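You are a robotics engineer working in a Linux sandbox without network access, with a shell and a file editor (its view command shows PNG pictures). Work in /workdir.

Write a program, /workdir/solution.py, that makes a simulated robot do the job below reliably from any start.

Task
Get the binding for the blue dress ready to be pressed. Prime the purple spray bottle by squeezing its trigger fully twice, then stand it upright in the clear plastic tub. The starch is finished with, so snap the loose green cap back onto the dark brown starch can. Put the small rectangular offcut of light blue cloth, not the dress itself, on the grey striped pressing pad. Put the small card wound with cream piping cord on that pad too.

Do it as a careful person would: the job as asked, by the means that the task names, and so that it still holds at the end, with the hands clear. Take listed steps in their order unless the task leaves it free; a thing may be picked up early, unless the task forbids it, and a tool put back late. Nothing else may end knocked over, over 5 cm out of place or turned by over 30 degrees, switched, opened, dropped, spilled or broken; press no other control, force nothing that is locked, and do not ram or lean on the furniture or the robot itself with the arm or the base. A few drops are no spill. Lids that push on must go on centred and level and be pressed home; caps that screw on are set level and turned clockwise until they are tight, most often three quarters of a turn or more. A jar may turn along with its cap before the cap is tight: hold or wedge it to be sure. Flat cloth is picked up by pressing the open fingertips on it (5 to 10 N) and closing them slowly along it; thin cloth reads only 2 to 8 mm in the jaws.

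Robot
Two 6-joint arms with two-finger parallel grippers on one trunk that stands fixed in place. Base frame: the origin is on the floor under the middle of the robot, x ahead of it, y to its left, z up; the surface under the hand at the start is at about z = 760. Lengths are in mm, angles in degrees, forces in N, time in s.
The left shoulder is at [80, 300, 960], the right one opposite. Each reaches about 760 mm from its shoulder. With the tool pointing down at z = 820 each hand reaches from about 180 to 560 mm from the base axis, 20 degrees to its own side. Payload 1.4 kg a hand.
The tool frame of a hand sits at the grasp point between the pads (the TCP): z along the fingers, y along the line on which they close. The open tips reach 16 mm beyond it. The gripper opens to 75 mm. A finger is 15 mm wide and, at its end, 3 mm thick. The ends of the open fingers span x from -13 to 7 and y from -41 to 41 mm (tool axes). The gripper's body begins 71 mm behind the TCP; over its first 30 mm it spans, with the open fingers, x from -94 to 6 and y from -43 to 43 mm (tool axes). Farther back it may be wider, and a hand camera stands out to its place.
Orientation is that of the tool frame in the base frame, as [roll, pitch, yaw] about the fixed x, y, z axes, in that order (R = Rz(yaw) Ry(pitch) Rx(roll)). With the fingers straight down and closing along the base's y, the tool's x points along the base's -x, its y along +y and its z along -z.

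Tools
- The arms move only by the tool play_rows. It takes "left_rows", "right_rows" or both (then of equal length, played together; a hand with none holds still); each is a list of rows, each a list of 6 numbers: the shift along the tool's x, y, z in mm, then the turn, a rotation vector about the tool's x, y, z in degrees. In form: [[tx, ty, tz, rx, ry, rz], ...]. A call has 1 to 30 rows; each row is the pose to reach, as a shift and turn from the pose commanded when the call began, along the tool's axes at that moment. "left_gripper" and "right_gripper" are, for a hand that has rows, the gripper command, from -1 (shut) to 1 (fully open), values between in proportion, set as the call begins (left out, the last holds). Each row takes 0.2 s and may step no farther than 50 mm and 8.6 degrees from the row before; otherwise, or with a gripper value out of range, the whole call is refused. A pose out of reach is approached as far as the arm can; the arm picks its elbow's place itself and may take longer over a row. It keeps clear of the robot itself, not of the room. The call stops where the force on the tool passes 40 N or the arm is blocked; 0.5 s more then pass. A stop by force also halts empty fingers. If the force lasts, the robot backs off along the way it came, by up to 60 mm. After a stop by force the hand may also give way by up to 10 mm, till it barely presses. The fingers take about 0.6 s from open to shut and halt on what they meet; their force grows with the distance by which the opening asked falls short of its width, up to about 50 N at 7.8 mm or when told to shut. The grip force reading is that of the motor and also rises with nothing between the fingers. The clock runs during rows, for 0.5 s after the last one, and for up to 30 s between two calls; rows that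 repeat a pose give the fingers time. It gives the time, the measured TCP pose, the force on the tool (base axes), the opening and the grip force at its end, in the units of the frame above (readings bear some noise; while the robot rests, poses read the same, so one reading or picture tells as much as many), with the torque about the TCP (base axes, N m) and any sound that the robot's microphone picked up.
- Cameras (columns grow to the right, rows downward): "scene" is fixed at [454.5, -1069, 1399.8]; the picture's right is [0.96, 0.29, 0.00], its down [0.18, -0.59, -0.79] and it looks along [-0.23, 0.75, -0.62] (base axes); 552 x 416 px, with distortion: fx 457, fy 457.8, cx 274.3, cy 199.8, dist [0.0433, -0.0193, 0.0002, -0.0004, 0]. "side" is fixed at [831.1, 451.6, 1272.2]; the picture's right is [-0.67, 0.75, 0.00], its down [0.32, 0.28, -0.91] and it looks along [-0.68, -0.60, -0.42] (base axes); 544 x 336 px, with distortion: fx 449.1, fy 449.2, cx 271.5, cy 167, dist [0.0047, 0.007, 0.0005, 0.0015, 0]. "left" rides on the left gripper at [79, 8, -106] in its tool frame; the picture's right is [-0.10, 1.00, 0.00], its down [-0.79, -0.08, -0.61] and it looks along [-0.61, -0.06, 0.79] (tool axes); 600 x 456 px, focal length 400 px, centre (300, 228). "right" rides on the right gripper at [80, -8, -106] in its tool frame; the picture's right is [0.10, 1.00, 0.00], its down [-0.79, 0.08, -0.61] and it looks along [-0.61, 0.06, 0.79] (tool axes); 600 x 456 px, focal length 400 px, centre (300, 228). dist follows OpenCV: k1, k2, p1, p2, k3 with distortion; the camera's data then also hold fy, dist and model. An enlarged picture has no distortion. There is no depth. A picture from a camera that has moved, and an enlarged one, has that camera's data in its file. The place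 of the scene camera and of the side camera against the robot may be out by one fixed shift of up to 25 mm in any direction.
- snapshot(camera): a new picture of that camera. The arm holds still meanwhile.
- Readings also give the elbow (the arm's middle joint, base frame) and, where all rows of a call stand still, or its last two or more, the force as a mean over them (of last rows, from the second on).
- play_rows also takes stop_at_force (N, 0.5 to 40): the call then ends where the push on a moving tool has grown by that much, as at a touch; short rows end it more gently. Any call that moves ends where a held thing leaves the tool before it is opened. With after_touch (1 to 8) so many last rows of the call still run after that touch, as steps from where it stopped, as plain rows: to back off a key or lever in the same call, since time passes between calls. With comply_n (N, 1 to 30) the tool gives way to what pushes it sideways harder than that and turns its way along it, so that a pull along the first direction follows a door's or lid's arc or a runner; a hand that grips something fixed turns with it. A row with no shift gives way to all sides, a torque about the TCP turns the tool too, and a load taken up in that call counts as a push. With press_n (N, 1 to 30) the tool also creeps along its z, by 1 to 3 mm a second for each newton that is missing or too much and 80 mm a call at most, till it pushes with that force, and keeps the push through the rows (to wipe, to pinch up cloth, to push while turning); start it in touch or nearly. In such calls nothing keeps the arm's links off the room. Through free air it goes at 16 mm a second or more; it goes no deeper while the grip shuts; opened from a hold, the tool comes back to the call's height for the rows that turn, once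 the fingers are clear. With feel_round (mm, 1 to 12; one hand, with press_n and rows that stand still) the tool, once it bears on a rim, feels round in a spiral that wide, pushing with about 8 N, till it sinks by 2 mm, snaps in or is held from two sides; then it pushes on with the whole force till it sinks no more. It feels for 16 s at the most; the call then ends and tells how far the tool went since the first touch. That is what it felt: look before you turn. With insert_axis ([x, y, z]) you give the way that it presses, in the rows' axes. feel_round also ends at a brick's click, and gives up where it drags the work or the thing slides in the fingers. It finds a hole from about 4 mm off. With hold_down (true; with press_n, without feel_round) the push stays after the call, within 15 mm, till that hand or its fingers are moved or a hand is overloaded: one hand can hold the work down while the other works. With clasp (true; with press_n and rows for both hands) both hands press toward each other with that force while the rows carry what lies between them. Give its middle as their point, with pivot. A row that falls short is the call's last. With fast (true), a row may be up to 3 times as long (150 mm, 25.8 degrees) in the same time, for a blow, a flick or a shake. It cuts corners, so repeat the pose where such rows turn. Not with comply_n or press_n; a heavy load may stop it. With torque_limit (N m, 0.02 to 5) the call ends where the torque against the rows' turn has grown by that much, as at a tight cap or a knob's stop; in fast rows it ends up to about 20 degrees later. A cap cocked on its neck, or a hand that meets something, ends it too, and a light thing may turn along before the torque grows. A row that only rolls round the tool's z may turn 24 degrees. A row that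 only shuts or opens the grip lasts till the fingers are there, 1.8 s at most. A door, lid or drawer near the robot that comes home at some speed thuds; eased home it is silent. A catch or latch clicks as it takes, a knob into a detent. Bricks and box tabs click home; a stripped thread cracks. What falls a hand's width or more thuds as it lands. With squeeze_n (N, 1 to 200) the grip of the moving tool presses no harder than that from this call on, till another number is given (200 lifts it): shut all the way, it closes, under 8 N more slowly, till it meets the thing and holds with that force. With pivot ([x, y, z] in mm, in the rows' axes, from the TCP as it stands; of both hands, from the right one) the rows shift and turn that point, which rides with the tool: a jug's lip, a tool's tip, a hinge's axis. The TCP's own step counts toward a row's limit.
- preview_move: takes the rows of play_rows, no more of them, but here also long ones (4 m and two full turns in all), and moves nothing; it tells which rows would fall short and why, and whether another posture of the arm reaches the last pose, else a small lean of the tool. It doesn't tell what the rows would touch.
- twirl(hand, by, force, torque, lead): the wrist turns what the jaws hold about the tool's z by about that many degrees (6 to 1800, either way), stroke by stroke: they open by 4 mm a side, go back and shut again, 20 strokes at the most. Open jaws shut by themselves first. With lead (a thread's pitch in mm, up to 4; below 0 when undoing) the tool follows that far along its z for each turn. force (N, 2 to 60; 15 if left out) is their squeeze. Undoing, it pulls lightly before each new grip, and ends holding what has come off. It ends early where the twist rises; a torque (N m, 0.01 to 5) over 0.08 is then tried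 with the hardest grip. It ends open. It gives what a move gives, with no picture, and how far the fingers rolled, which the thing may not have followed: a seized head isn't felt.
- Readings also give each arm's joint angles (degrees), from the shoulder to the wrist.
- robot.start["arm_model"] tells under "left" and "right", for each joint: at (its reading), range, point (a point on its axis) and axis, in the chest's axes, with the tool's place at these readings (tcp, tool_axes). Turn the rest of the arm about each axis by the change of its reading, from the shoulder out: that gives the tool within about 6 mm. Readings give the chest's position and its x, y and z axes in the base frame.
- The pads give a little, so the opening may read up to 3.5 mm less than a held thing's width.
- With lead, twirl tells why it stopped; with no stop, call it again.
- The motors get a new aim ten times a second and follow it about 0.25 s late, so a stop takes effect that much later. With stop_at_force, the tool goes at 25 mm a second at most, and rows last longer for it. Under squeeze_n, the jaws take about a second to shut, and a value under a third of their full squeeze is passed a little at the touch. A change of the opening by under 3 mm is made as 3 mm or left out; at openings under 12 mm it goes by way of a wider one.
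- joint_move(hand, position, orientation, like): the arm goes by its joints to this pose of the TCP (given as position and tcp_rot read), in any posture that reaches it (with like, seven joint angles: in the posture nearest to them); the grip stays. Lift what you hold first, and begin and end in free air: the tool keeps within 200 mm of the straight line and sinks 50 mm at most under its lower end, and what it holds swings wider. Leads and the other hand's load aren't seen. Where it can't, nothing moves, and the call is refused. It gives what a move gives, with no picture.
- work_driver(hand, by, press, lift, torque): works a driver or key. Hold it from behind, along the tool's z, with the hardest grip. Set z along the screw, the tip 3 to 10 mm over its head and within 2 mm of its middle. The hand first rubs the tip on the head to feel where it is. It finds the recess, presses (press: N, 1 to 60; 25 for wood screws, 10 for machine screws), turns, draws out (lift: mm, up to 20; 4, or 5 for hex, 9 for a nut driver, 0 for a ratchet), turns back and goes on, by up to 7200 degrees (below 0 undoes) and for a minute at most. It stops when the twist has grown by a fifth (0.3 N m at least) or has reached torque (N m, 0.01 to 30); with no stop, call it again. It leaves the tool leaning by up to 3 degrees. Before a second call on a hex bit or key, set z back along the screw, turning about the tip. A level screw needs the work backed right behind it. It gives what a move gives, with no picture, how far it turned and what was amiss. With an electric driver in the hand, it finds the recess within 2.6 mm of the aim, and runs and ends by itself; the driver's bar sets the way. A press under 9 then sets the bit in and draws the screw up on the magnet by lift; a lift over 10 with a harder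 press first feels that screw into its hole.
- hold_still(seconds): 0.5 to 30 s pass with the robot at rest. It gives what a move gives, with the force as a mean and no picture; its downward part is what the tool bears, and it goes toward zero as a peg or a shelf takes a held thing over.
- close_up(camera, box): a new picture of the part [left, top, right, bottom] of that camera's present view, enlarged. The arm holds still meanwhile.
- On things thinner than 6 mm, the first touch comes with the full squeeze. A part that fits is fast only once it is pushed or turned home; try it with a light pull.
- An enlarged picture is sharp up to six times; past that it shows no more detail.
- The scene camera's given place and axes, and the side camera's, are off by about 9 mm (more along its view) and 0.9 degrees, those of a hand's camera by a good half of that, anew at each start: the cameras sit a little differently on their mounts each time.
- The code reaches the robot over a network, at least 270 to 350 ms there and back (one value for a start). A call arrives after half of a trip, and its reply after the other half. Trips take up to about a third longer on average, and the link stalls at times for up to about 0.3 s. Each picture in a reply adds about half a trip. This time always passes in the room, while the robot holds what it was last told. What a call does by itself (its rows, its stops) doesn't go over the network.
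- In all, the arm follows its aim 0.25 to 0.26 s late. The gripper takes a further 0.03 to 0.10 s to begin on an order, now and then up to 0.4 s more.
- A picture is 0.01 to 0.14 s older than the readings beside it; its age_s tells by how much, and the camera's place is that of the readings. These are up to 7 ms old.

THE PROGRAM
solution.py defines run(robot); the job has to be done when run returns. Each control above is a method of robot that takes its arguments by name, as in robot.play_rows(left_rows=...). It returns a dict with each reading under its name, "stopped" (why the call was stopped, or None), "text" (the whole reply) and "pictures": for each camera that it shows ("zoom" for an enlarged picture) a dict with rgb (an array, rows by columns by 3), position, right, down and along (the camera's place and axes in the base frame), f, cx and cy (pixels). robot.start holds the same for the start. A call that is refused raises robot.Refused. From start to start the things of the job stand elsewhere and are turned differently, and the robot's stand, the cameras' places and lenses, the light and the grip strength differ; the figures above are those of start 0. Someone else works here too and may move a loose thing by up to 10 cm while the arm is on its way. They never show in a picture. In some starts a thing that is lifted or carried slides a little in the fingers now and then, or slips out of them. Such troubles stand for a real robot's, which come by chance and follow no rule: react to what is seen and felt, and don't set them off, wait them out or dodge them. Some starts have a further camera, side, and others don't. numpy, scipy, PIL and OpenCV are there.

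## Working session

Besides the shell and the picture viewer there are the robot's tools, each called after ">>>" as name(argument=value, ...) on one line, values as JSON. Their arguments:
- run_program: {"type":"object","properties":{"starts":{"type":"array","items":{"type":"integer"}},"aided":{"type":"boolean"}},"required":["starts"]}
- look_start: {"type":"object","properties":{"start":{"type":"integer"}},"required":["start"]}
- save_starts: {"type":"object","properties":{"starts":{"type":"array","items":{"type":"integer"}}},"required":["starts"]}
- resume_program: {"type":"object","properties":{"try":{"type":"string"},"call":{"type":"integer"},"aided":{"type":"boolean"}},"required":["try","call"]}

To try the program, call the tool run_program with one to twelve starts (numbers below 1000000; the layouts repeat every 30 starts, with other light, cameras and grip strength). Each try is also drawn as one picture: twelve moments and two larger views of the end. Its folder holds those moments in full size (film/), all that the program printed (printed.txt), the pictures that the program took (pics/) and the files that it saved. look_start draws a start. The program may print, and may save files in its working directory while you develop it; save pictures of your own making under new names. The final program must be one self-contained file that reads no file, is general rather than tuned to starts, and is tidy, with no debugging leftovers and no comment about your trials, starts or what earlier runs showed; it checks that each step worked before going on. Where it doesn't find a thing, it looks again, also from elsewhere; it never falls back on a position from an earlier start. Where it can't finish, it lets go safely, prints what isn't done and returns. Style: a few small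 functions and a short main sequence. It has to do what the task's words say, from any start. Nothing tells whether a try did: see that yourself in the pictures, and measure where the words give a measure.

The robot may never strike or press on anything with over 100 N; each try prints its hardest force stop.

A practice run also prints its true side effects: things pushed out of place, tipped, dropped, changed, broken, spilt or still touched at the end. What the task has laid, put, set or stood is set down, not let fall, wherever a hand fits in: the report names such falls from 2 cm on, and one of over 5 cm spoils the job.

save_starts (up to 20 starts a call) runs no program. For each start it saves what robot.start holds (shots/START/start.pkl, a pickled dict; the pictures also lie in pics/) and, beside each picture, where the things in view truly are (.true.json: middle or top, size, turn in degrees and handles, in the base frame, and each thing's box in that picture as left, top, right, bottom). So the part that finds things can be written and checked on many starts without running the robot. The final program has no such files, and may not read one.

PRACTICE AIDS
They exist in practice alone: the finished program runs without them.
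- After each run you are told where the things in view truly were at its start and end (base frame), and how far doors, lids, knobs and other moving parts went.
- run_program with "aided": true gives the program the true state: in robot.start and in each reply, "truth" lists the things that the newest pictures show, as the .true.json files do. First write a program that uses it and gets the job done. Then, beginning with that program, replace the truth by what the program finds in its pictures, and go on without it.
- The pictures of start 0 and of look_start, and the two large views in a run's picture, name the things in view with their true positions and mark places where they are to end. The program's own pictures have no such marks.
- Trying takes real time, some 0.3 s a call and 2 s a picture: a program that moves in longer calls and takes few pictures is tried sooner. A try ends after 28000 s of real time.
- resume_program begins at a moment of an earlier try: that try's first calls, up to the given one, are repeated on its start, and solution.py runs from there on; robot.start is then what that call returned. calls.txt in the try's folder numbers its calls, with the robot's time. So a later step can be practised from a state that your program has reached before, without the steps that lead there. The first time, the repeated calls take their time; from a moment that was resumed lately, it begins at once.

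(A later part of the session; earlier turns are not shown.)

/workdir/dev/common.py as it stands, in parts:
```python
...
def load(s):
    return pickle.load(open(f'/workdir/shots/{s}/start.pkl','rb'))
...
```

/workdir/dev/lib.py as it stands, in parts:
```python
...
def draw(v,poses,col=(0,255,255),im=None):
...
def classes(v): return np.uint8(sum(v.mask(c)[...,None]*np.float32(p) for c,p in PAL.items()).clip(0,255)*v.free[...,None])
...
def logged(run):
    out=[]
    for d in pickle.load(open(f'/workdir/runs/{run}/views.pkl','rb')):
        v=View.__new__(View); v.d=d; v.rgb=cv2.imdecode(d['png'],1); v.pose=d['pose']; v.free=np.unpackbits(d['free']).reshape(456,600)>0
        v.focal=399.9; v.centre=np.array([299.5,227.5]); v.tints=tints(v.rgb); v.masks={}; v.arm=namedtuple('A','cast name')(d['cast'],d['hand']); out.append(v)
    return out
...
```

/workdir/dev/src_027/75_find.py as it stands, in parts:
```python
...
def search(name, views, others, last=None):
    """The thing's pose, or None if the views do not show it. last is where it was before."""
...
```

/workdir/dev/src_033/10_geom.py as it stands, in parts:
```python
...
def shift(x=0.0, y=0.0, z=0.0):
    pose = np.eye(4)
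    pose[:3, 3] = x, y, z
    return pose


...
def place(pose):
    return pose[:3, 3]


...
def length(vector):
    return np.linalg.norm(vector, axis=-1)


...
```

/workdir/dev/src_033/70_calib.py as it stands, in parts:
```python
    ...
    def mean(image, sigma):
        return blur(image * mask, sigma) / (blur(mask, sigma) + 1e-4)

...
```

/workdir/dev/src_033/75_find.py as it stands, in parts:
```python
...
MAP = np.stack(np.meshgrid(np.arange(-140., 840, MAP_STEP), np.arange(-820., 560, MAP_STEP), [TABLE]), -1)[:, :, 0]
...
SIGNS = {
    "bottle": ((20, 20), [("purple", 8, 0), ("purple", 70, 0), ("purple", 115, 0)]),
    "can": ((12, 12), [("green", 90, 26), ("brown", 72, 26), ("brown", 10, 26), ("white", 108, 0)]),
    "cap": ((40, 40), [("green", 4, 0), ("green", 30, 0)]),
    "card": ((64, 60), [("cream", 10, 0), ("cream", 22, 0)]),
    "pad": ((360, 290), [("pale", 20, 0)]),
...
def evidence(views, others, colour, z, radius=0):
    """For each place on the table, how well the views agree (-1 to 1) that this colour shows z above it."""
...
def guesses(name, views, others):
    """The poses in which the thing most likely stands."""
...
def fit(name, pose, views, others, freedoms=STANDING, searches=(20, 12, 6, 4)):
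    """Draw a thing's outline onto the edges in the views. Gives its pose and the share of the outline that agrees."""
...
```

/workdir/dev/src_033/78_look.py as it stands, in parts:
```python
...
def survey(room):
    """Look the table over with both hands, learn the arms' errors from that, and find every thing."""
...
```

View /workdir/view/s6.png

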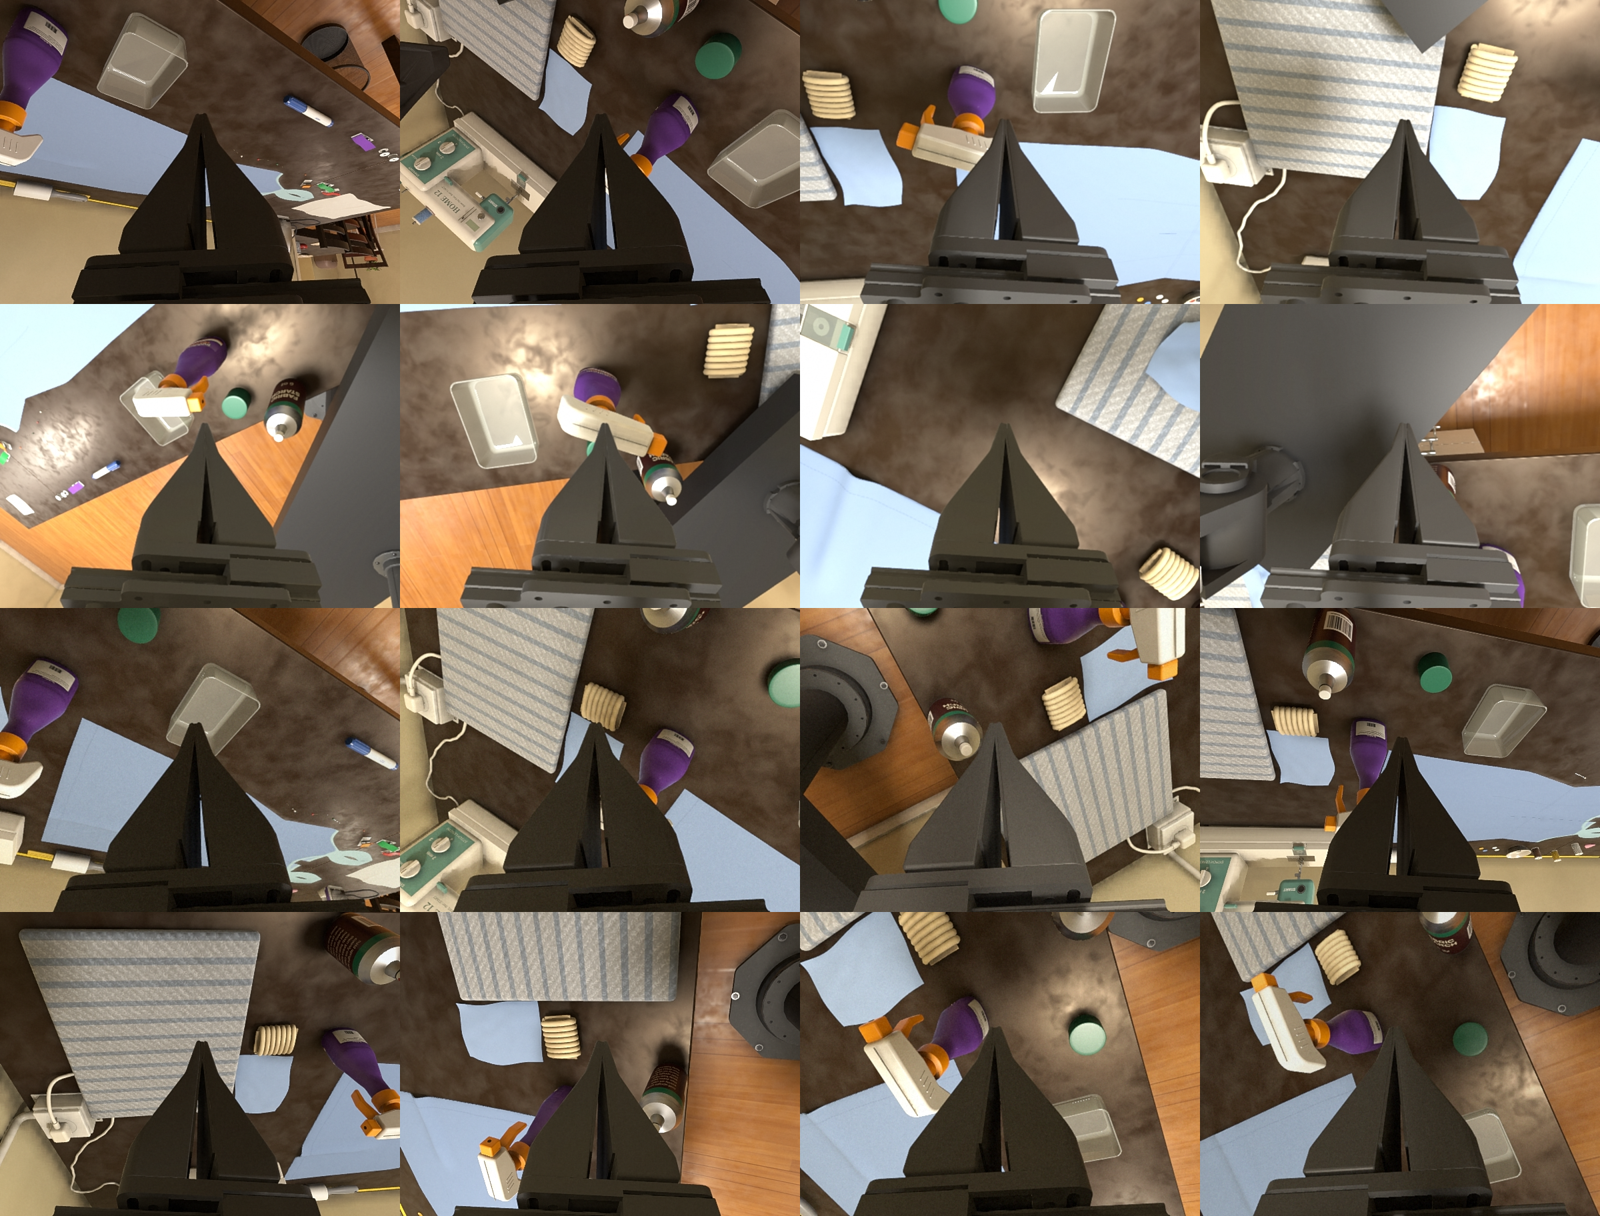

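>>> run_program(starts=[240,221,245])

```text
start 240: the program ran to its end; ended at 776 s after 317 calls; force stops 0; side effects: none; picture: runs/034_start240/film.png
truly, at the start (base frame, mm): small spray bottle middle [378.0, -247.0, 861.0], turned 22.0 degrees; small spray bottle trigger middle [350.0, -258.0, 918.0], turned to -0.0 degrees (shut 0.0, open 20.0); notions tub top [453.0, -127.0, 764.0], turned -49.0 degrees; starch can middle [223.0, -211.0, 823.0], turned 21.0 degrees; blue offcut middle [355.0, -501.0, 761.0], its own corners [[251.0, -482.0, 761.0], [372.0, -596.0, 767.0], [451.0, -527.0, 760.0], [330.0, -411.0, 760.0]], 100% lying open; pressing pad top [122.0, -560.0, 781.0], turned -45.0 degrees; card of piping cord middle [250.0, -399.0, 775.0], turned 129.0 degrees; spray button middle [223.0, -211.0, 891.0], slid to -0.0 (shut 0.0, open 2.0); starch can cap middle [304.0, -177.0, 777.0], turned -135.0 degrees; notions tub middle [453.0, -127.0, 785.0], turned -45.0 degrees; pressing pad middle [122.0, -560.0, 772.0], turned -45.0 degrees; marker pen middle [636.0, 142.0, 769.0], turned -135.0 degrees
truly, at the end (base frame, mm): small spray bottle middle [442.0, -128.0, 865.0], turned -16.0 degrees; small spray bottle trigger middle [414.0, -120.0, 921.0], turned to -0.0 degrees (shut 0.0, open 20.0); notions tub top [453.0, -127.0, 763.0], turned -49.0 degrees; starch can middle [225.0, -210.0, 823.0], turned 20.0 degrees; blue offcut middle [152.0, -564.0, 784.0], its own corners [[51.0, -545.0, 787.0], [163.0, -654.0, 784.0], [245.0, -589.0, 780.0], [138.0, -531.0, 788.0]], 94% lying open; pressing pad top [122.0, -560.0, 781.0], turned -45.0 degrees; card of piping cord middle [250.0, -399.0, 775.0],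 turned 129.0 degrees; spray button middle [225.0, -210.0, 891.0], slid to -0.0 (shut 0.0, open 2.0); starch can cap middle [225.0, -210.0, 884.0], turned -90.0 degrees; pressing pad middle [122.0, -560.0, 772.0], turned -45.0 degrees; notions tub middle [453.0, -127.0, 785.0], turned -45.0 degrees
truly, parts that move: small spray bottle trigger turns from 0 (shut) to 20 (open) degrees: -0 at the start, -0 to 20 on the way, -0 at the end; spray button slides from 0 (shut) to 2 (open) mm: -0 at the start, -0 to -0 on the way, -0 at the end; start button slides from 0 (shut) to 2 (open) mm: -0 at the start, -0 to -0 on the way, -0 at the end; bobbin cover slides from 0 (shut) to 38 (open) mm: 0 at the start, 0 to 0 on the way, 0 at the end; reverse lever slides from 0 (shut) to 12 (open) mm: -0 at the start, -0 to -0 on the way, -0 at the end; top desk pedestal drawer slides from 0 (shut) to 455 (open) mm: 0 at the start, 0 to 0 on the way, 0 at the end; middle desk pedestal drawer slides from 0 (shut) to 455 (open) mm: 0 at the start, 0 to 0 on the way, 0 at the end; presser foot lever turns from 0 (shut) to 20 (open) degrees: 14 at the start, 14 to 14 on the way, 14 at the end
Trouble: the card was not found.
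Trouble: the card was not found.
Trouble: the card was not found.
Trouble: the card was not found.
Trouble: the card was not found.
Not done: putting the card of cord on the pad.

start 221: the program ran to its end; ended at 170 s after 61 calls; force stops 0; side effects: none; picture: runs/034_start221/film.png
truly, at the start (base frame, mm): small spray bottle middle [530.0, 55.0, 861.0], turned 86.0 degrees; small spray bottle trigger middle [528.0, 25.0, 918.0], turned to -0.0 degrees (shut 0.0, open 20.0); notions tub top [460.0, 280.0, 764.0], turned -4.0 degrees; starch can middle [357.0, -1.0, 823.0], turned 131.0 degrees; blue offcut middle [655.0, -54.0, 761.0], its own corners [[568.0, -114.0, 761.0], [735.0, -109.0, 767.0], [741.0, -4.0, 760.0], [574.0, -7.0, 760.0]], 100% lying open; pressing pad top [533.0, -260.0, 781.0], turned 0.0 degrees; card of piping cord middle [524.0, -58.0, 775.0], turned -86.0 degrees; spray button middle [357.0, -1.0, 891.0], slid to -0.0 (shut 0.0, open 2.0); starch can cap middle [390.0, 140.0, 777.0], turned -90.0 degrees; pressing pad middle [533.0, -260.0, 772.0], turned 0.0 degrees; notions tub middle [460.0, 280.0, 785.0], turned 0.0 degrees
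truly, at the end (base frame, mm): small spray bottle middle [530.0, 55.0, 861.0], turned 86.0 degrees; small spray bottle trigger middle [528.0, 25.0, 918.0], turned to -0.0 degrees (shut 0.0, open 20.0); notions tub top [460.0, 280.0, 764.0], turned -4.0 degrees; starch can middle [357.0, -1.0, 823.0], turned 131.0 degrees; blue offcut middle [655.0, -54.0, 761.0], its own corners [[568.0, -114.0, 761.0], [735.0, -109.0, 767.0], [741.0, -4.0, 760.0], [574.0, -7.0, 760.0]], 100% lying open; pressing pad top [533.0, -260.0, 781.0], turned 0.0 degrees; card of piping cord middle [524.0, -58.0, 775.0], turned -86.0 degrees; starch can cap middle [390.0, 140.0, 777.0], turned -90.0 degrees; spray button middle [357.0, -1.0, 891.0], slid to -0.0 (shut 0.0, open 2.0); notions tub middle [460.0, 280.0, 785.0], turned 0.0 degrees
truly, parts that move: small spray bottle trigger turns from 0 (shut) to 20 (open) degrees: -0 at the start, -0 to -0 on the way, -0 at the end; spray button slides from 0 (shut) to 2 (open) mm: -0 at the start, -0 to -0 on the way, -0 at the end; start button slides from 0 (shut) to 2 (open) mm: -0 at the start, -0 to -0 on the way, -0 at the end
Trouble: the can was not found.
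Not done: priming the spray bottle; standing the spray bottle in the tub; capping the starch can; putting the offcut on the pad; putting the card of cord on the pad.

start 245: the program ran to its end; ended at 709 s after 315 calls; force stops 0; side effects: card of piping cord was let fall 3 cm into its place; picture: runs/034_start245/film.png
truly, at the start (base frame, mm): small spray bottle middle [496.0, 36.0, 861.0], turned -109.0 degrees; small spray bottle trigger middle [506.0, 64.0, 918.0], turned to -0.0 degrees (shut 0.0, open 20.0); notions tub top [410.0, 180.0, 764.0], turned -4.0 degrees; starch can middle [333.0, -41.0, 823.0], turned 111.0 degrees; blue offcut middle [605.0, -154.0, 761.0], its own corners [[518.0, -214.0, 761.0], [685.0, -209.0, 767.0], [691.0, -104.0, 760.0], [524.0, -107.0, 760.0]], 100% lying open; pressing pad top [483.0, -360.0, 781.0], turned 0.0 degrees; card of piping cord middle [482.0, -161.0, 775.0], turned -10.0 degrees; spray button middle [333.0, -41.0, 891.0], slid to -0.0 (shut 0.0, open 2.0); marker pen middle [350.0, 500.0, 769.0], turned -90.0 degrees; starch can cap middle [340.0, 40.0, 777.0], turned -90.0 degrees; purple clip jaw middle [350.0, 698.0, 772.0], turned to -0.0 degrees (shut 0.0, open 32.0); fabric clip middle [350.0, 697.0, 764.0], turned -90.0 degrees; notions tub middle [410.0, 180.0, 785.0], turned 0.0 degrees; pressing pad middle [483.0, -360.0, 772.0], turned 0.0 degrees
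truly, at the end (base frame, mm): small spray bottle middle [424.0, 174.0, 865.0], turned 179.0 degrees; small spray bottle trigger middle [453.0, 174.0, 921.0], turned to -0.0 degrees (shut 0.0, open 20.0); notions tub top [410.0, 180.0, 763.0], turned -4.0 degrees; starch can middle [334.0, -41.0, 823.0], turned 111.0 degrees; blue offcut middle [509.0, -342.0, 790.0], its own corners [[459.0, -338.0, 781.0], [582.0, -395.0, 791.0], [564.0, -300.0, 780.0], [460.0, -306.0, 780.0]], 62% lying open; pressing pad top [483.0, -360.0, 781.0], turned 0.0 degrees; card of piping cord middle [422.0, -196.0, 781.0], turned 0.0 degrees; spray button middle [334.0, -41.0, 891.0], slid to -0.0 (shut 0.0, open 2.0); starch can cap middle [334.0, -41.0, 884.0], turned -75.0 degrees; notions tub middle [410.0, 180.0, 785.0], turned 0.0 degrees; marker pen middle [350.0, 500.0, 769.0], turned -90.0 degrees; pressing pad middle [483.0, -360.0, 772.0], turned 0.0 degrees
truly, parts that move: small spray bottle trigger turns from 0 (shut) to 20 (open) degrees: -0 at the start, -0 to 20 on the way, -0 at the end; spray button slides from 0 (shut) to 2 (open) mm: -0 at the start, -0 to -0 on the way, -0 at the end; purple clip jaw turns from 0 (shut) to 32 (open) degrees: -0 at the start, -0 to -0 on the way, -0 at the end; bobbin cover slides from 0 (shut) to 38 (open) mm: 0 at the start, 0 to 0 on the way, 0 at the end; stitch length dial turns from 0 (shut) to 180 (open) degrees: 0 at the start, 0 to 0 on the way, 0 at the end
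Trouble: the card slipped out of the fingers.
Trouble: the hand did not get round the card.
Trouble: the hand did not get round the card.
Trouble: the hand did not get round the card.
Trouble: the hand did not get round the card.
Not done: putting the card of cord on the pad.
```

```bash
cd /workdir; grep -v -E "press|hold|heard" runs/034_start240/log.txt | awk '!/spot card [0-9]+ False/ || n++<12' | cut -c1-110 | head -70; echo; cat runs/034_start221/log.txt | cut -c1-110; echo; sed -n '/## lay_offcut/,$p' runs/034_start245/log.txt | cut -c1-120 | head -40
```

```text
78 v13 spot bottle 14 True 0.79 [ 373.9 -250.9  760. ] y19 l0.0
78 v13 spot can 14 True 0.54 [ 210.5 -217.3  760. ] y-0 l0.0
78 v13 spot cap 14 True 0.9 [ 292.1 -184.1  760. ] y-0 l0.0
78 v13 spot card 14 True 0.55 [ 234.9 -405.5  760. ] y128 l0.0
78 v13 spot pad 14 True 0.65 [ 100.2 -564.6  760. ] y135 l0.0
78 v13 spot tub 14 True 0.71 [ 441.7 -136.8  760. ] y134 l0.0
78 v13 spot offcut 14 True 0.71 [ 338.  -510.5  760. ] 19552
98 v14 glance right bottle True [ 372.7 -248.7  758.8] y21 l0.6 0.74
104 v15 glance right bottle True [ 372.9 -250.2  758.2] y21 l0.9 0.74
108   grip 49.2 27.4
109 v16 glance right bottle True [ 362.3 -254.3  758.8] y22 l2.2 0.71
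115   grip 50.1 28.0
116 v17 glance right bottle True [ 355.2 -255.6  759.2] y22 l2.4 0.75
137 v19 spot bottle 2 True 0.43 [ 352.6 -255.8  760. ] y19 l0.0
137 ## prime_bottle True
144 v21 spot tub 2 False 0.23 
150 v23 spot tub 4 False 0.31 
163 v24 spot tub 5 False 0.37 
174 v25 spot tub 6 False 0.39 
178 v26 spot tub 7 False 0.42 
185 v27 spot tub 8 False 0.45 
195 v28 spot tub 9 False 0.48 
206 v29 spot tub 10 False 0.5 
211 v30 spot tub 11 True 0.56 [ 441.2 -135.9  760. ] y134 l0.0
211 plan bottle right tilt 30 [  8. -12.  35. -57.  -6.  -9.] [ 441.2 -135.9  764. ] y-16 l0.0
218 v31 glance right bottle True [ 352.3 -256.3  760.2] y19 l0.2 0.6
223 v32 glance right bottle True [ 354.2 -254.3  758. ] y19 l0.2 0.69
227   grip 23.8 37.9
234 v34 glance right tub False [ 441.2 -135.9  760. ] y134 l0.0 0.0
242 v36 spot tub 2 True 0.82 [ 439.3 -137.4  760. ] y134 l0.0
277 v39 spot bottle 2 True 0.5 [ 437.4 -139.   764. ] y-16 l0.0
277 v39 spot tub 2 False 0.23 
283 v41 spot tub 2 False 0.42 
290 v43 spot tub 4 False 0.42 
302 v44 spot tub 5 False 0.43 
313 v45 spot tub 6 False 0.43 
317 v46 spot tub 7 False 0.47 
325 v47 spot tub 8 False 0.49 
334 v48 spot tub 9 True 0.5 [ 440.5 -136.   760. ] y134 l0.0
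334 ## stow_bottle True
334 plan cap right tilt 10 [ 15.  23.  38. -61.  -9.  60.] [ 210.5 -217.3  866. ] y45 l0.0
348 v49 glance right cap True [ 290.5 -185.   757.4] y0 l0.1 0.67
352 v50 glance right cap True [ 290.4 -184.6  756.6] y0 l0.1 0.76
355   grip 40.6 22.9
361 v52 glance right can True [ 209.6 -216.2  758.2] y-0 l0.0 0.31
364 v53 glance right can True [ 209.7 -216.5  757.9] y-0 l0.0 0.31
366 v54 glance right can True [ 209.8 -216.8  757.9] y-0 l0.0 0.32
369 v55 glance right can False [ 210.  -217.1  759.8] y-0 l0.0 0.14
372 v56 glance right can False [ 209.5 -216.9  760. ] y-0 l0.0 0.1
394   grip 1.1 0.0
401 v58 spot cap 2 False 0.42 
413 v60 spot cap 4 True 0.56 [ 210.6 -216.4  865.8] y45 l0.0
413 ## cap_can True
413 pinch right [ 283.8 -476.   777. ] y-179 l155.0 [ 283.8 -476.   948. ] y-179 l155.0
433   grip 1.9 7.3
434   grip 1.6 50.1
466 v63 spot offcut 2 True 0.56 [ 142.4 -570.3  781. ] 16832
466 v63 spot pad 2 True 0.52 [  93.9 -576.5  760. ] y136 l0.0
466 ## lay_offcut True
466 plan card right tilt 20 [-38.  32.  30. -46.  -4.  14.] [ -37.3 -553.8  781. ] y128 l0.0
473 v64 glance right card False [ 234.2 -404.6  757. ] y127 l0.0 0.41
486 v66 spot card 2 False 0.34 
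492 v68 spot card 4 False 0.3 
496 v69 spot card 5 False 0.34 
501 v70 spot card 6 False 0.33 
504 v71 spot card 7 False 0.26 
512 v72 spot card 8 False 0.32 
518 v73 spot card 9 False 0.33 
524 v74 spot card 10 False 0.33 
530 v75 spot card 11 False 0.28 

69 v13 spot bottle 14 True 0.81 [534.8  58.4 760. ] y85 l0.0
69 v13 spot can 14 False 0.0 
91 v15 spot can 2 False 0.12 
103 v17 spot can 4 False 0.07 
106 v18 spot can 5 False 0.13 
116 v19 spot can 6 False 0.0 
128 v20 spot can 7 False 0.0 
136 v21 spot can 8 False 0.0 
140 v22 spot can 9 False 0.0 
149 v23 spot can 10 False 0.04 
160 v24 spot can 11 False 0.05 
165 v25 spot can 12 False 0.05 
165 TROUBLE in locate the can was not found
170 end; cpu 24

386 ## lay_offcut True
386 plan card right tilt 10 [ 19.  46.  -5. -50.   7.  30.] [ 371.9 -284.3  781. ] y-10 l0.0
395 v49 glance right card True [ 481.7 -160.1  755.6] y-9 l0.1 0.72
400 v50 glance right card True [ 484.  -160.4  754.9] y-10 l0.2 0.62
407   grip 59.9 8.5
412   stop right stopped in row 13 (right hand): the held thing left the tool; the commanded pose is now the measured on
412 TROUBLE in check_hold the card slipped out of the fingers
428 v52 spot card 2 True 0.54 [ 421.2 -202.   760. ] y2 l0.0
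428 v52 spot pad 2 True 0.78 [ 481.9 -359.9  760. ] y0 l0.0
428 TROUBLE in plan_move no hand can move the card from where it is
428 plan card right tilt 40 [ -2.  17.  42. -80. -33. -54.] [ 468.7 -119.8  760. ] y2 l0.0
440 v53 glance right card False [ 423.4 -196.7  760.5] y3 l0.0 0.37
448 v55 spot card 2 True 0.63 [ 420.7 -201.6  760. ] y0 l0.0
448 plan card right tilt 40 [ -2.  17.  43. -81. -33. -54.] [ 468.2 -119.4  760. ] y0 l0.0
456 v56 glance right card False [ 425.2 -194.6  760.9] y3 l0.0 0.33
464 v58 spot card 2 True 0.63 [ 420.9 -201.9  760. ] y-0 l0.0
464 plan card right tilt 40 [ -2.  17.  43. -81. -33. -54.] [ 468.4 -119.6  760. ] y-0 l0.0
471 v59 glance right card False [ 425.6 -193.6  761. ] y1 l0.0 0.36
479 v61 spot card 2 True 0.59 [ 421.3 -201.5  760. ] y-0 l0.0
479 plan card right tilt 40 [ -2.  17.  42. -81. -33. -54.] [ 468.8 -119.3  760. ] y-0 l0.0
488 v62 glance right card False [ 421.3 -199.6  760.2] y-2 l0.0 0.38
495 v64 spot card 2 True 0.62 [ 420.9 -201.7  760. ] y1 l0.0
495 TROUBLE in reach_for the hand did not get round the card
501 v66 spot card 2 True 0.6 [ 421.  -201.6  760. ] y-0 l0.0
501 v66 spot pad 2 True 0.59 [ 482.1 -359.3  760. ] y0 l0.0
501 TROUBLE in plan_move no hand can move the card from where it is
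501 plan card right tilt 40 [ -2.  17.  43. -81. -33. -54.] [ 468.5 -119.3  760. ] y-0 l0.0
509 v67 glance right card False [ 422.5 -198.   760.4] y-0 l0.0 0.4
517 v69 spot card 2 True 0.65 [ 421.3 -201.7  760. ] y0 l0.0
517 plan card right tilt 40 [ -2.  17.  42. -81. -33. -54.] [ 468.8 -119.4  760. ] y0 l0.0
525 v70 glance right card False [ 423.  -197.4  760.6] y1 l0.0 0.39
533 v72 spot card 2 True 0.61 [ 420.8 -201.8  760. ] y1 l0.0
533 plan card right tilt 40 [ -2.  17.  43. -81. -33. -54.] [ 468.3 -119.5  760. ] y1 l0.0
541 v73 glance right card False [ 423.1 -198.   760.7] y0 l0.0 0.35
549 v75 spot card 2 True 0.63 [ 421.  -201.5  760. ] y0 l0.0
549 plan card right tilt 40 [ -2.  17.  43. -81. -33. -54.] [ 468.5 -119.3  760. ] y0 l0.0
557 v76 glance right card False [ 424.6 -195.2  760.9] y1 l0.0 0.3
565 v78 spot card 2 True 0.63 [ 420.8 -201.8  760. ] y1 l0.0
565 TROUBLE in reach_for the hand did not get round the card
570 v80 spot card 2 True 0.66 [ 420.9 -201.4  760. ] y0 l0.0
```

```bash
cd /workdir/dev; cat > y1.py <<'E'
exec(open('/workdir/dev/lib.py').read())
V=logged('034_start245'); print(len(V))
import re
L=open('/workdir/runs/034_start245/log.txt').read().split('## lay_offcut')[1]
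k0=int(re.search(r'v(\d+) glance',L).group(1))
ims=[draw(v,{'card':v.d['poses']['card']}) for v in V[k0:k0+8]]
V=logged('034_start240'); print([v.d['cast'] for v in V[14::25]])
L=open('/workdir/runs/034_start240/log.txt').read().split('## lay_offcut')[1]
k0=int(re.search(r'v(\d+) glance',L).group(1))
ims+=[V[k0].rgb,classes(V[k0]),V[k0+2].rgb,classes(V[k0+2])]
cv2.imwrite('/workdir/view/s7.png',cv2.resize(np.vstack([np.hstack(ims[i:i+4]) for i in (0,4,8)]),None,fx=.65,fy=.65,interpolation=cv2.INTER_AREA)[...,::-1])
E
python y1.py
```

```text
107
[array([-0.11,  0.06,  5.48], dtype=float32), array([-0.11,  0.06,  5.48], dtype=float32), array([-0.11,  0.06,  5.48], dtype=float32), array([-0.11,  0.06,  5.48], dtype=float32), array([-0.11,  0.06,  5.48], dtype=float32)]
```

View /workdir/view/s7.png

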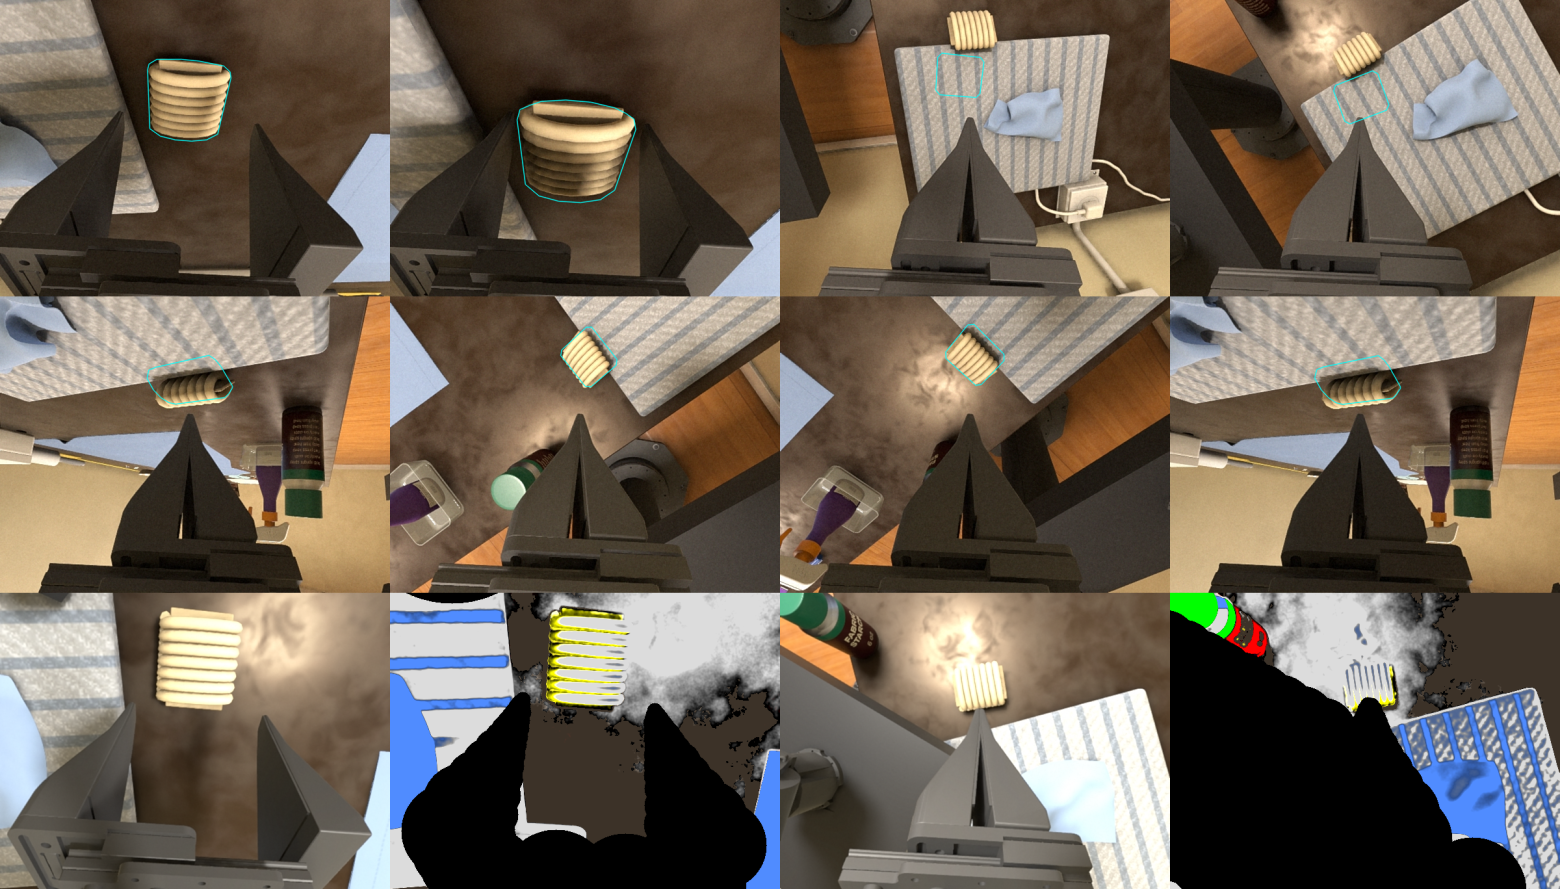

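```bash
cd /workdir/dev; cat > y2.py <<'E'
exec(open('/workdir/dev/lib.py').read())
V=logged('034_start221'); print([ (v.d['hand'],v.d['cast']) for v in V[14:26:3]])
casts={v.d['hand']:v.d['cast'] for v in V[14:]}
for v in V[:14]: v.arm=v.arm._replace(cast=casts[v.d['hand']])
W=V[14:]; others={'bottle':V[-1].d['poses']['bottle']}
for g in guesses('can',W,others): print(place(g), fit('can',g,W,others).share)
p,s=fit('can',shift(360,2,760),W,others); print(place(p),s)
i=length(MAP-place(p)).argmin()
for sign in SIGNS['can'][1]:
    e=evidence(W,others,*sign); print(sign,e.ravel()[i],[e.ravel()[length(MAP-place(g)).argmin()].round(2) for g in guesses('can',W,others)])
ims=[]
for v in V[16:22]: ims+=[draw(v,{'can':p}),classes(v)]
cv2.imwrite('/workdir/view/s8.png',cv2.resize(np.vstack([np.hstack(ims[i:i+4]) for i in (0,4,8)]),None,fx=.65,fy=.65,interpolation=cv2.INTER_AREA)[...,::-1])
E
python y2.py; ls ../shots | wc -l; ls ../shots | tr '\n' ' '; df -h /workdir | tail -1
```

```text
[('left', array([-0.08,  0.09,  5.2 ], dtype=float32)), ('left', array([-0.08,  0.09,  5.2 ], dtype=float32)), ('left', array([-0.08,  0.09,  5.2 ], dtype=float32)), ('right', array([-0.09,  0.11,  5.2 ], dtype=float32))]
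[ 512. -612.  760.] 0.0
[ 524. -572.  760.] 0.0
[544.  60. 760.] 0.053465346534653464
[360.7   -5.26 761.65] 0.4456066945606695
('green', 90, 26) 0.3909262 [np.float32(0.0), np.float32(0.0), np.float32(0.0)]
('brown', 72, 26) -0.3857074 [np.float32(0.0), np.float32(0.0), np.float32(0.0)]
('brown', 10, 26) -0.46356928 [np.float32(0.0), np.float32(0.0), np.float32(0.0)]
('white', 108, 0) 0.48163375 [np.float32(0.67), np.float32(0.67), np.float32(0.0)]
40
0 1 10 11 12 13 14 15 16 17 18 19 2 20 21 22 23 24 25 26 27 28 29 3 30 31 32 33 34 35 36 37 38 39 4 5 6 7 8 9 /dev/vda        252G  8.7G   73G  11% /
```

View /workdir/view/s8.png

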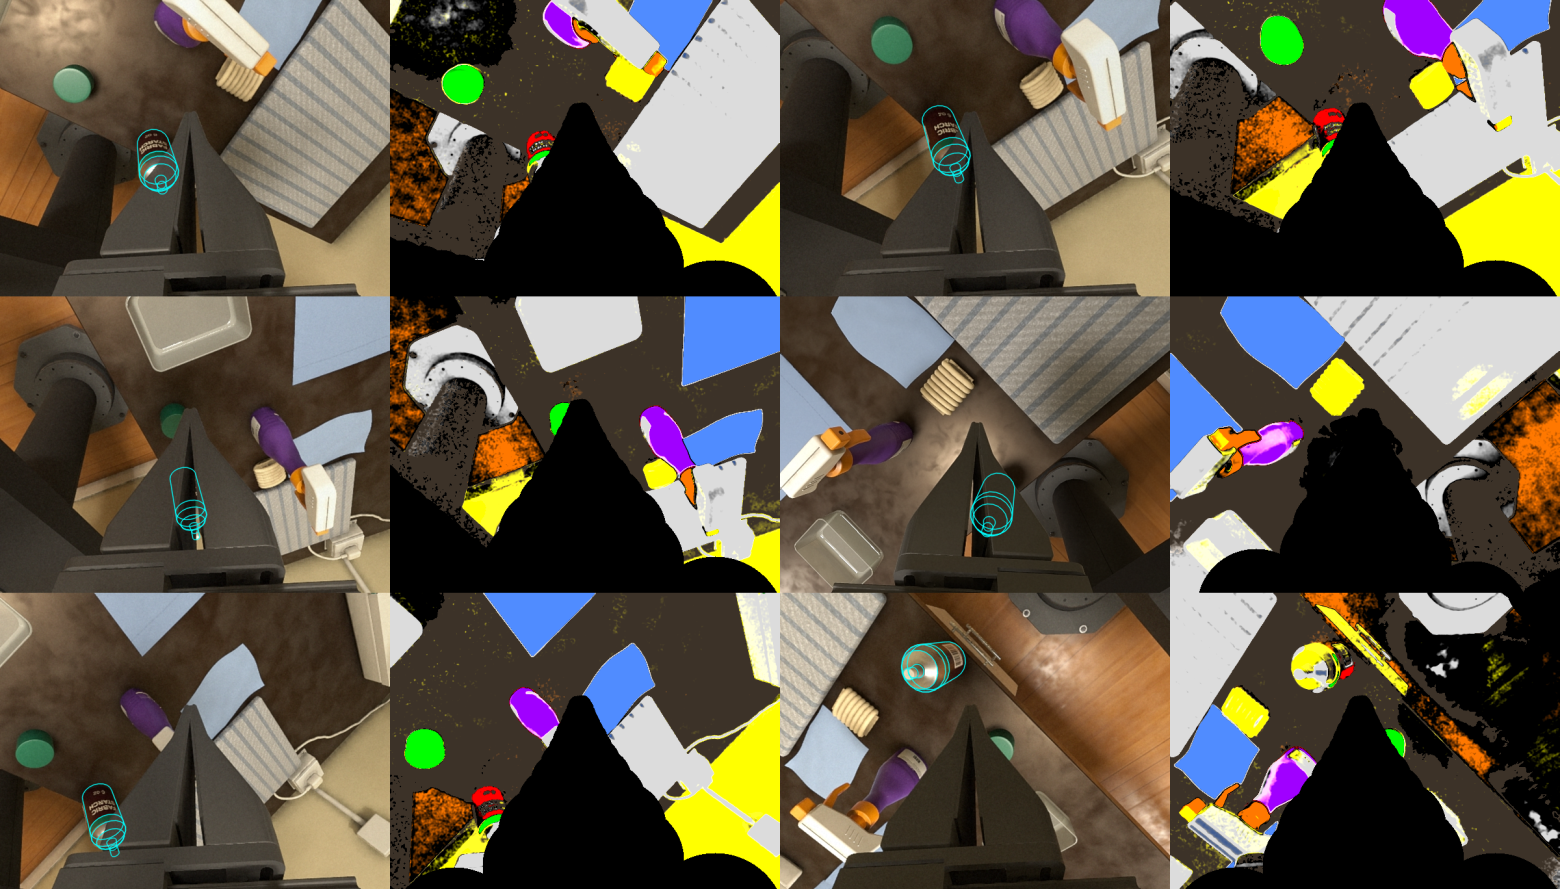

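```bash
cd /workdir/dev; cat > y3.py <<'E'
exec(open('/workdir/dev/lib.py').read())
C={}
for f in sorted(glob.glob('/workdir/runs/*/survey.pkl')):
    run=f.split('/')[-2]
    if run[:3]<'015': continue
    c=list(pickle.load(open(f,'rb')).values())[0]
    for h,e in zip('LR',c['arms']): C[run.split('start')[1]+h]=np.array(e[3])
A=np.array(list(C.values())); print(len(A)); print(np.percentile(A,[0,2,10,50,90,98,100],axis=0))
for k in sorted(C,key=lambda k:C[k][2])[-12:]: print(k,C[k])
V=logged('034_start240')
ims=[]
for k in (20,21,22,34,39,40): ims+=[V[k].rgb,classes(V[k])]
cv2.imwrite('/workdir/view/s9.png',cv2.resize(np.vstack([np.hstack(ims[i:i+4]) for i in (0,4,8)]),None,fx=.65,fy=.65,interpolation=cv2.INTER_AREA)[...,::-1])
for v in V[:45]: print(v.d['hand'][0],round(v.rgb.mean()),round(np.median(v.rgb[v.free])),round(100*(v.rgb.max(2)>250).mean()),end=' | ')
E
python y3.py
```

```text
168
[[-0.2   0.01  4.88]
 [-0.13  0.06  4.95]
 [-0.09  0.07  5.02]
 [-0.05  0.1   5.12]
 [-0.02  0.14  5.27]
 [ 0.02  0.16  5.32]
 [ 0.04  0.18  5.48]]
181L [-0.01  0.09  5.29]
158R [-0.05  0.09  5.29]
135L [-0.05  0.09  5.29]
63R [-0.12  0.16  5.29]
152R [-0.07  0.09  5.3 ]
245R [-0.06  0.1   5.3 ]
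117R [-0.04  0.07  5.31]
107R [-0.07  0.07  5.31]
159L [-0.07  0.12  5.33]
104L [-0.08  0.1   5.34]
184L [-0.03  0.11  5.35]
240R [-0.11  0.06  5.48]
l 74 74 0 | r 132 139 20 | l 81 81 0 | l 72 64 0 | l 83 90 0 | l 83 118 1 | l 69 80 0 | l 77 89 0 | r 116 98 16 | r 147 165 32 | r 117 105 12 | r 141 158 18 | r 138 162 34 | r 134 145 27 | r 131 141 21 | r 140 206 28 | r 152 230 33 | r 153 230 33 | r 109 114 12 | r 131 168 21 | r 119 113 16 | r 111 117 15 | r 119 112 20 | r 131 133 16 | l 84 81 0 | r 125 152 18 | r 134 121 27 | r 107 105 8 | l 76 66 0 | r 133 177 20 | r 166 222 39 | r 155 201 39 | r 139 171 28 | r 158 213 43 | r 151 200 39 | l 72 66 0 | l 76 68 0 | r 150 199 38 | r 135 118 22 | r 109 107 15 | r 111 102 11 | r 110 105 12 | r 112 115 17 | r 122 109 14 | l 87 82 1 | 
```

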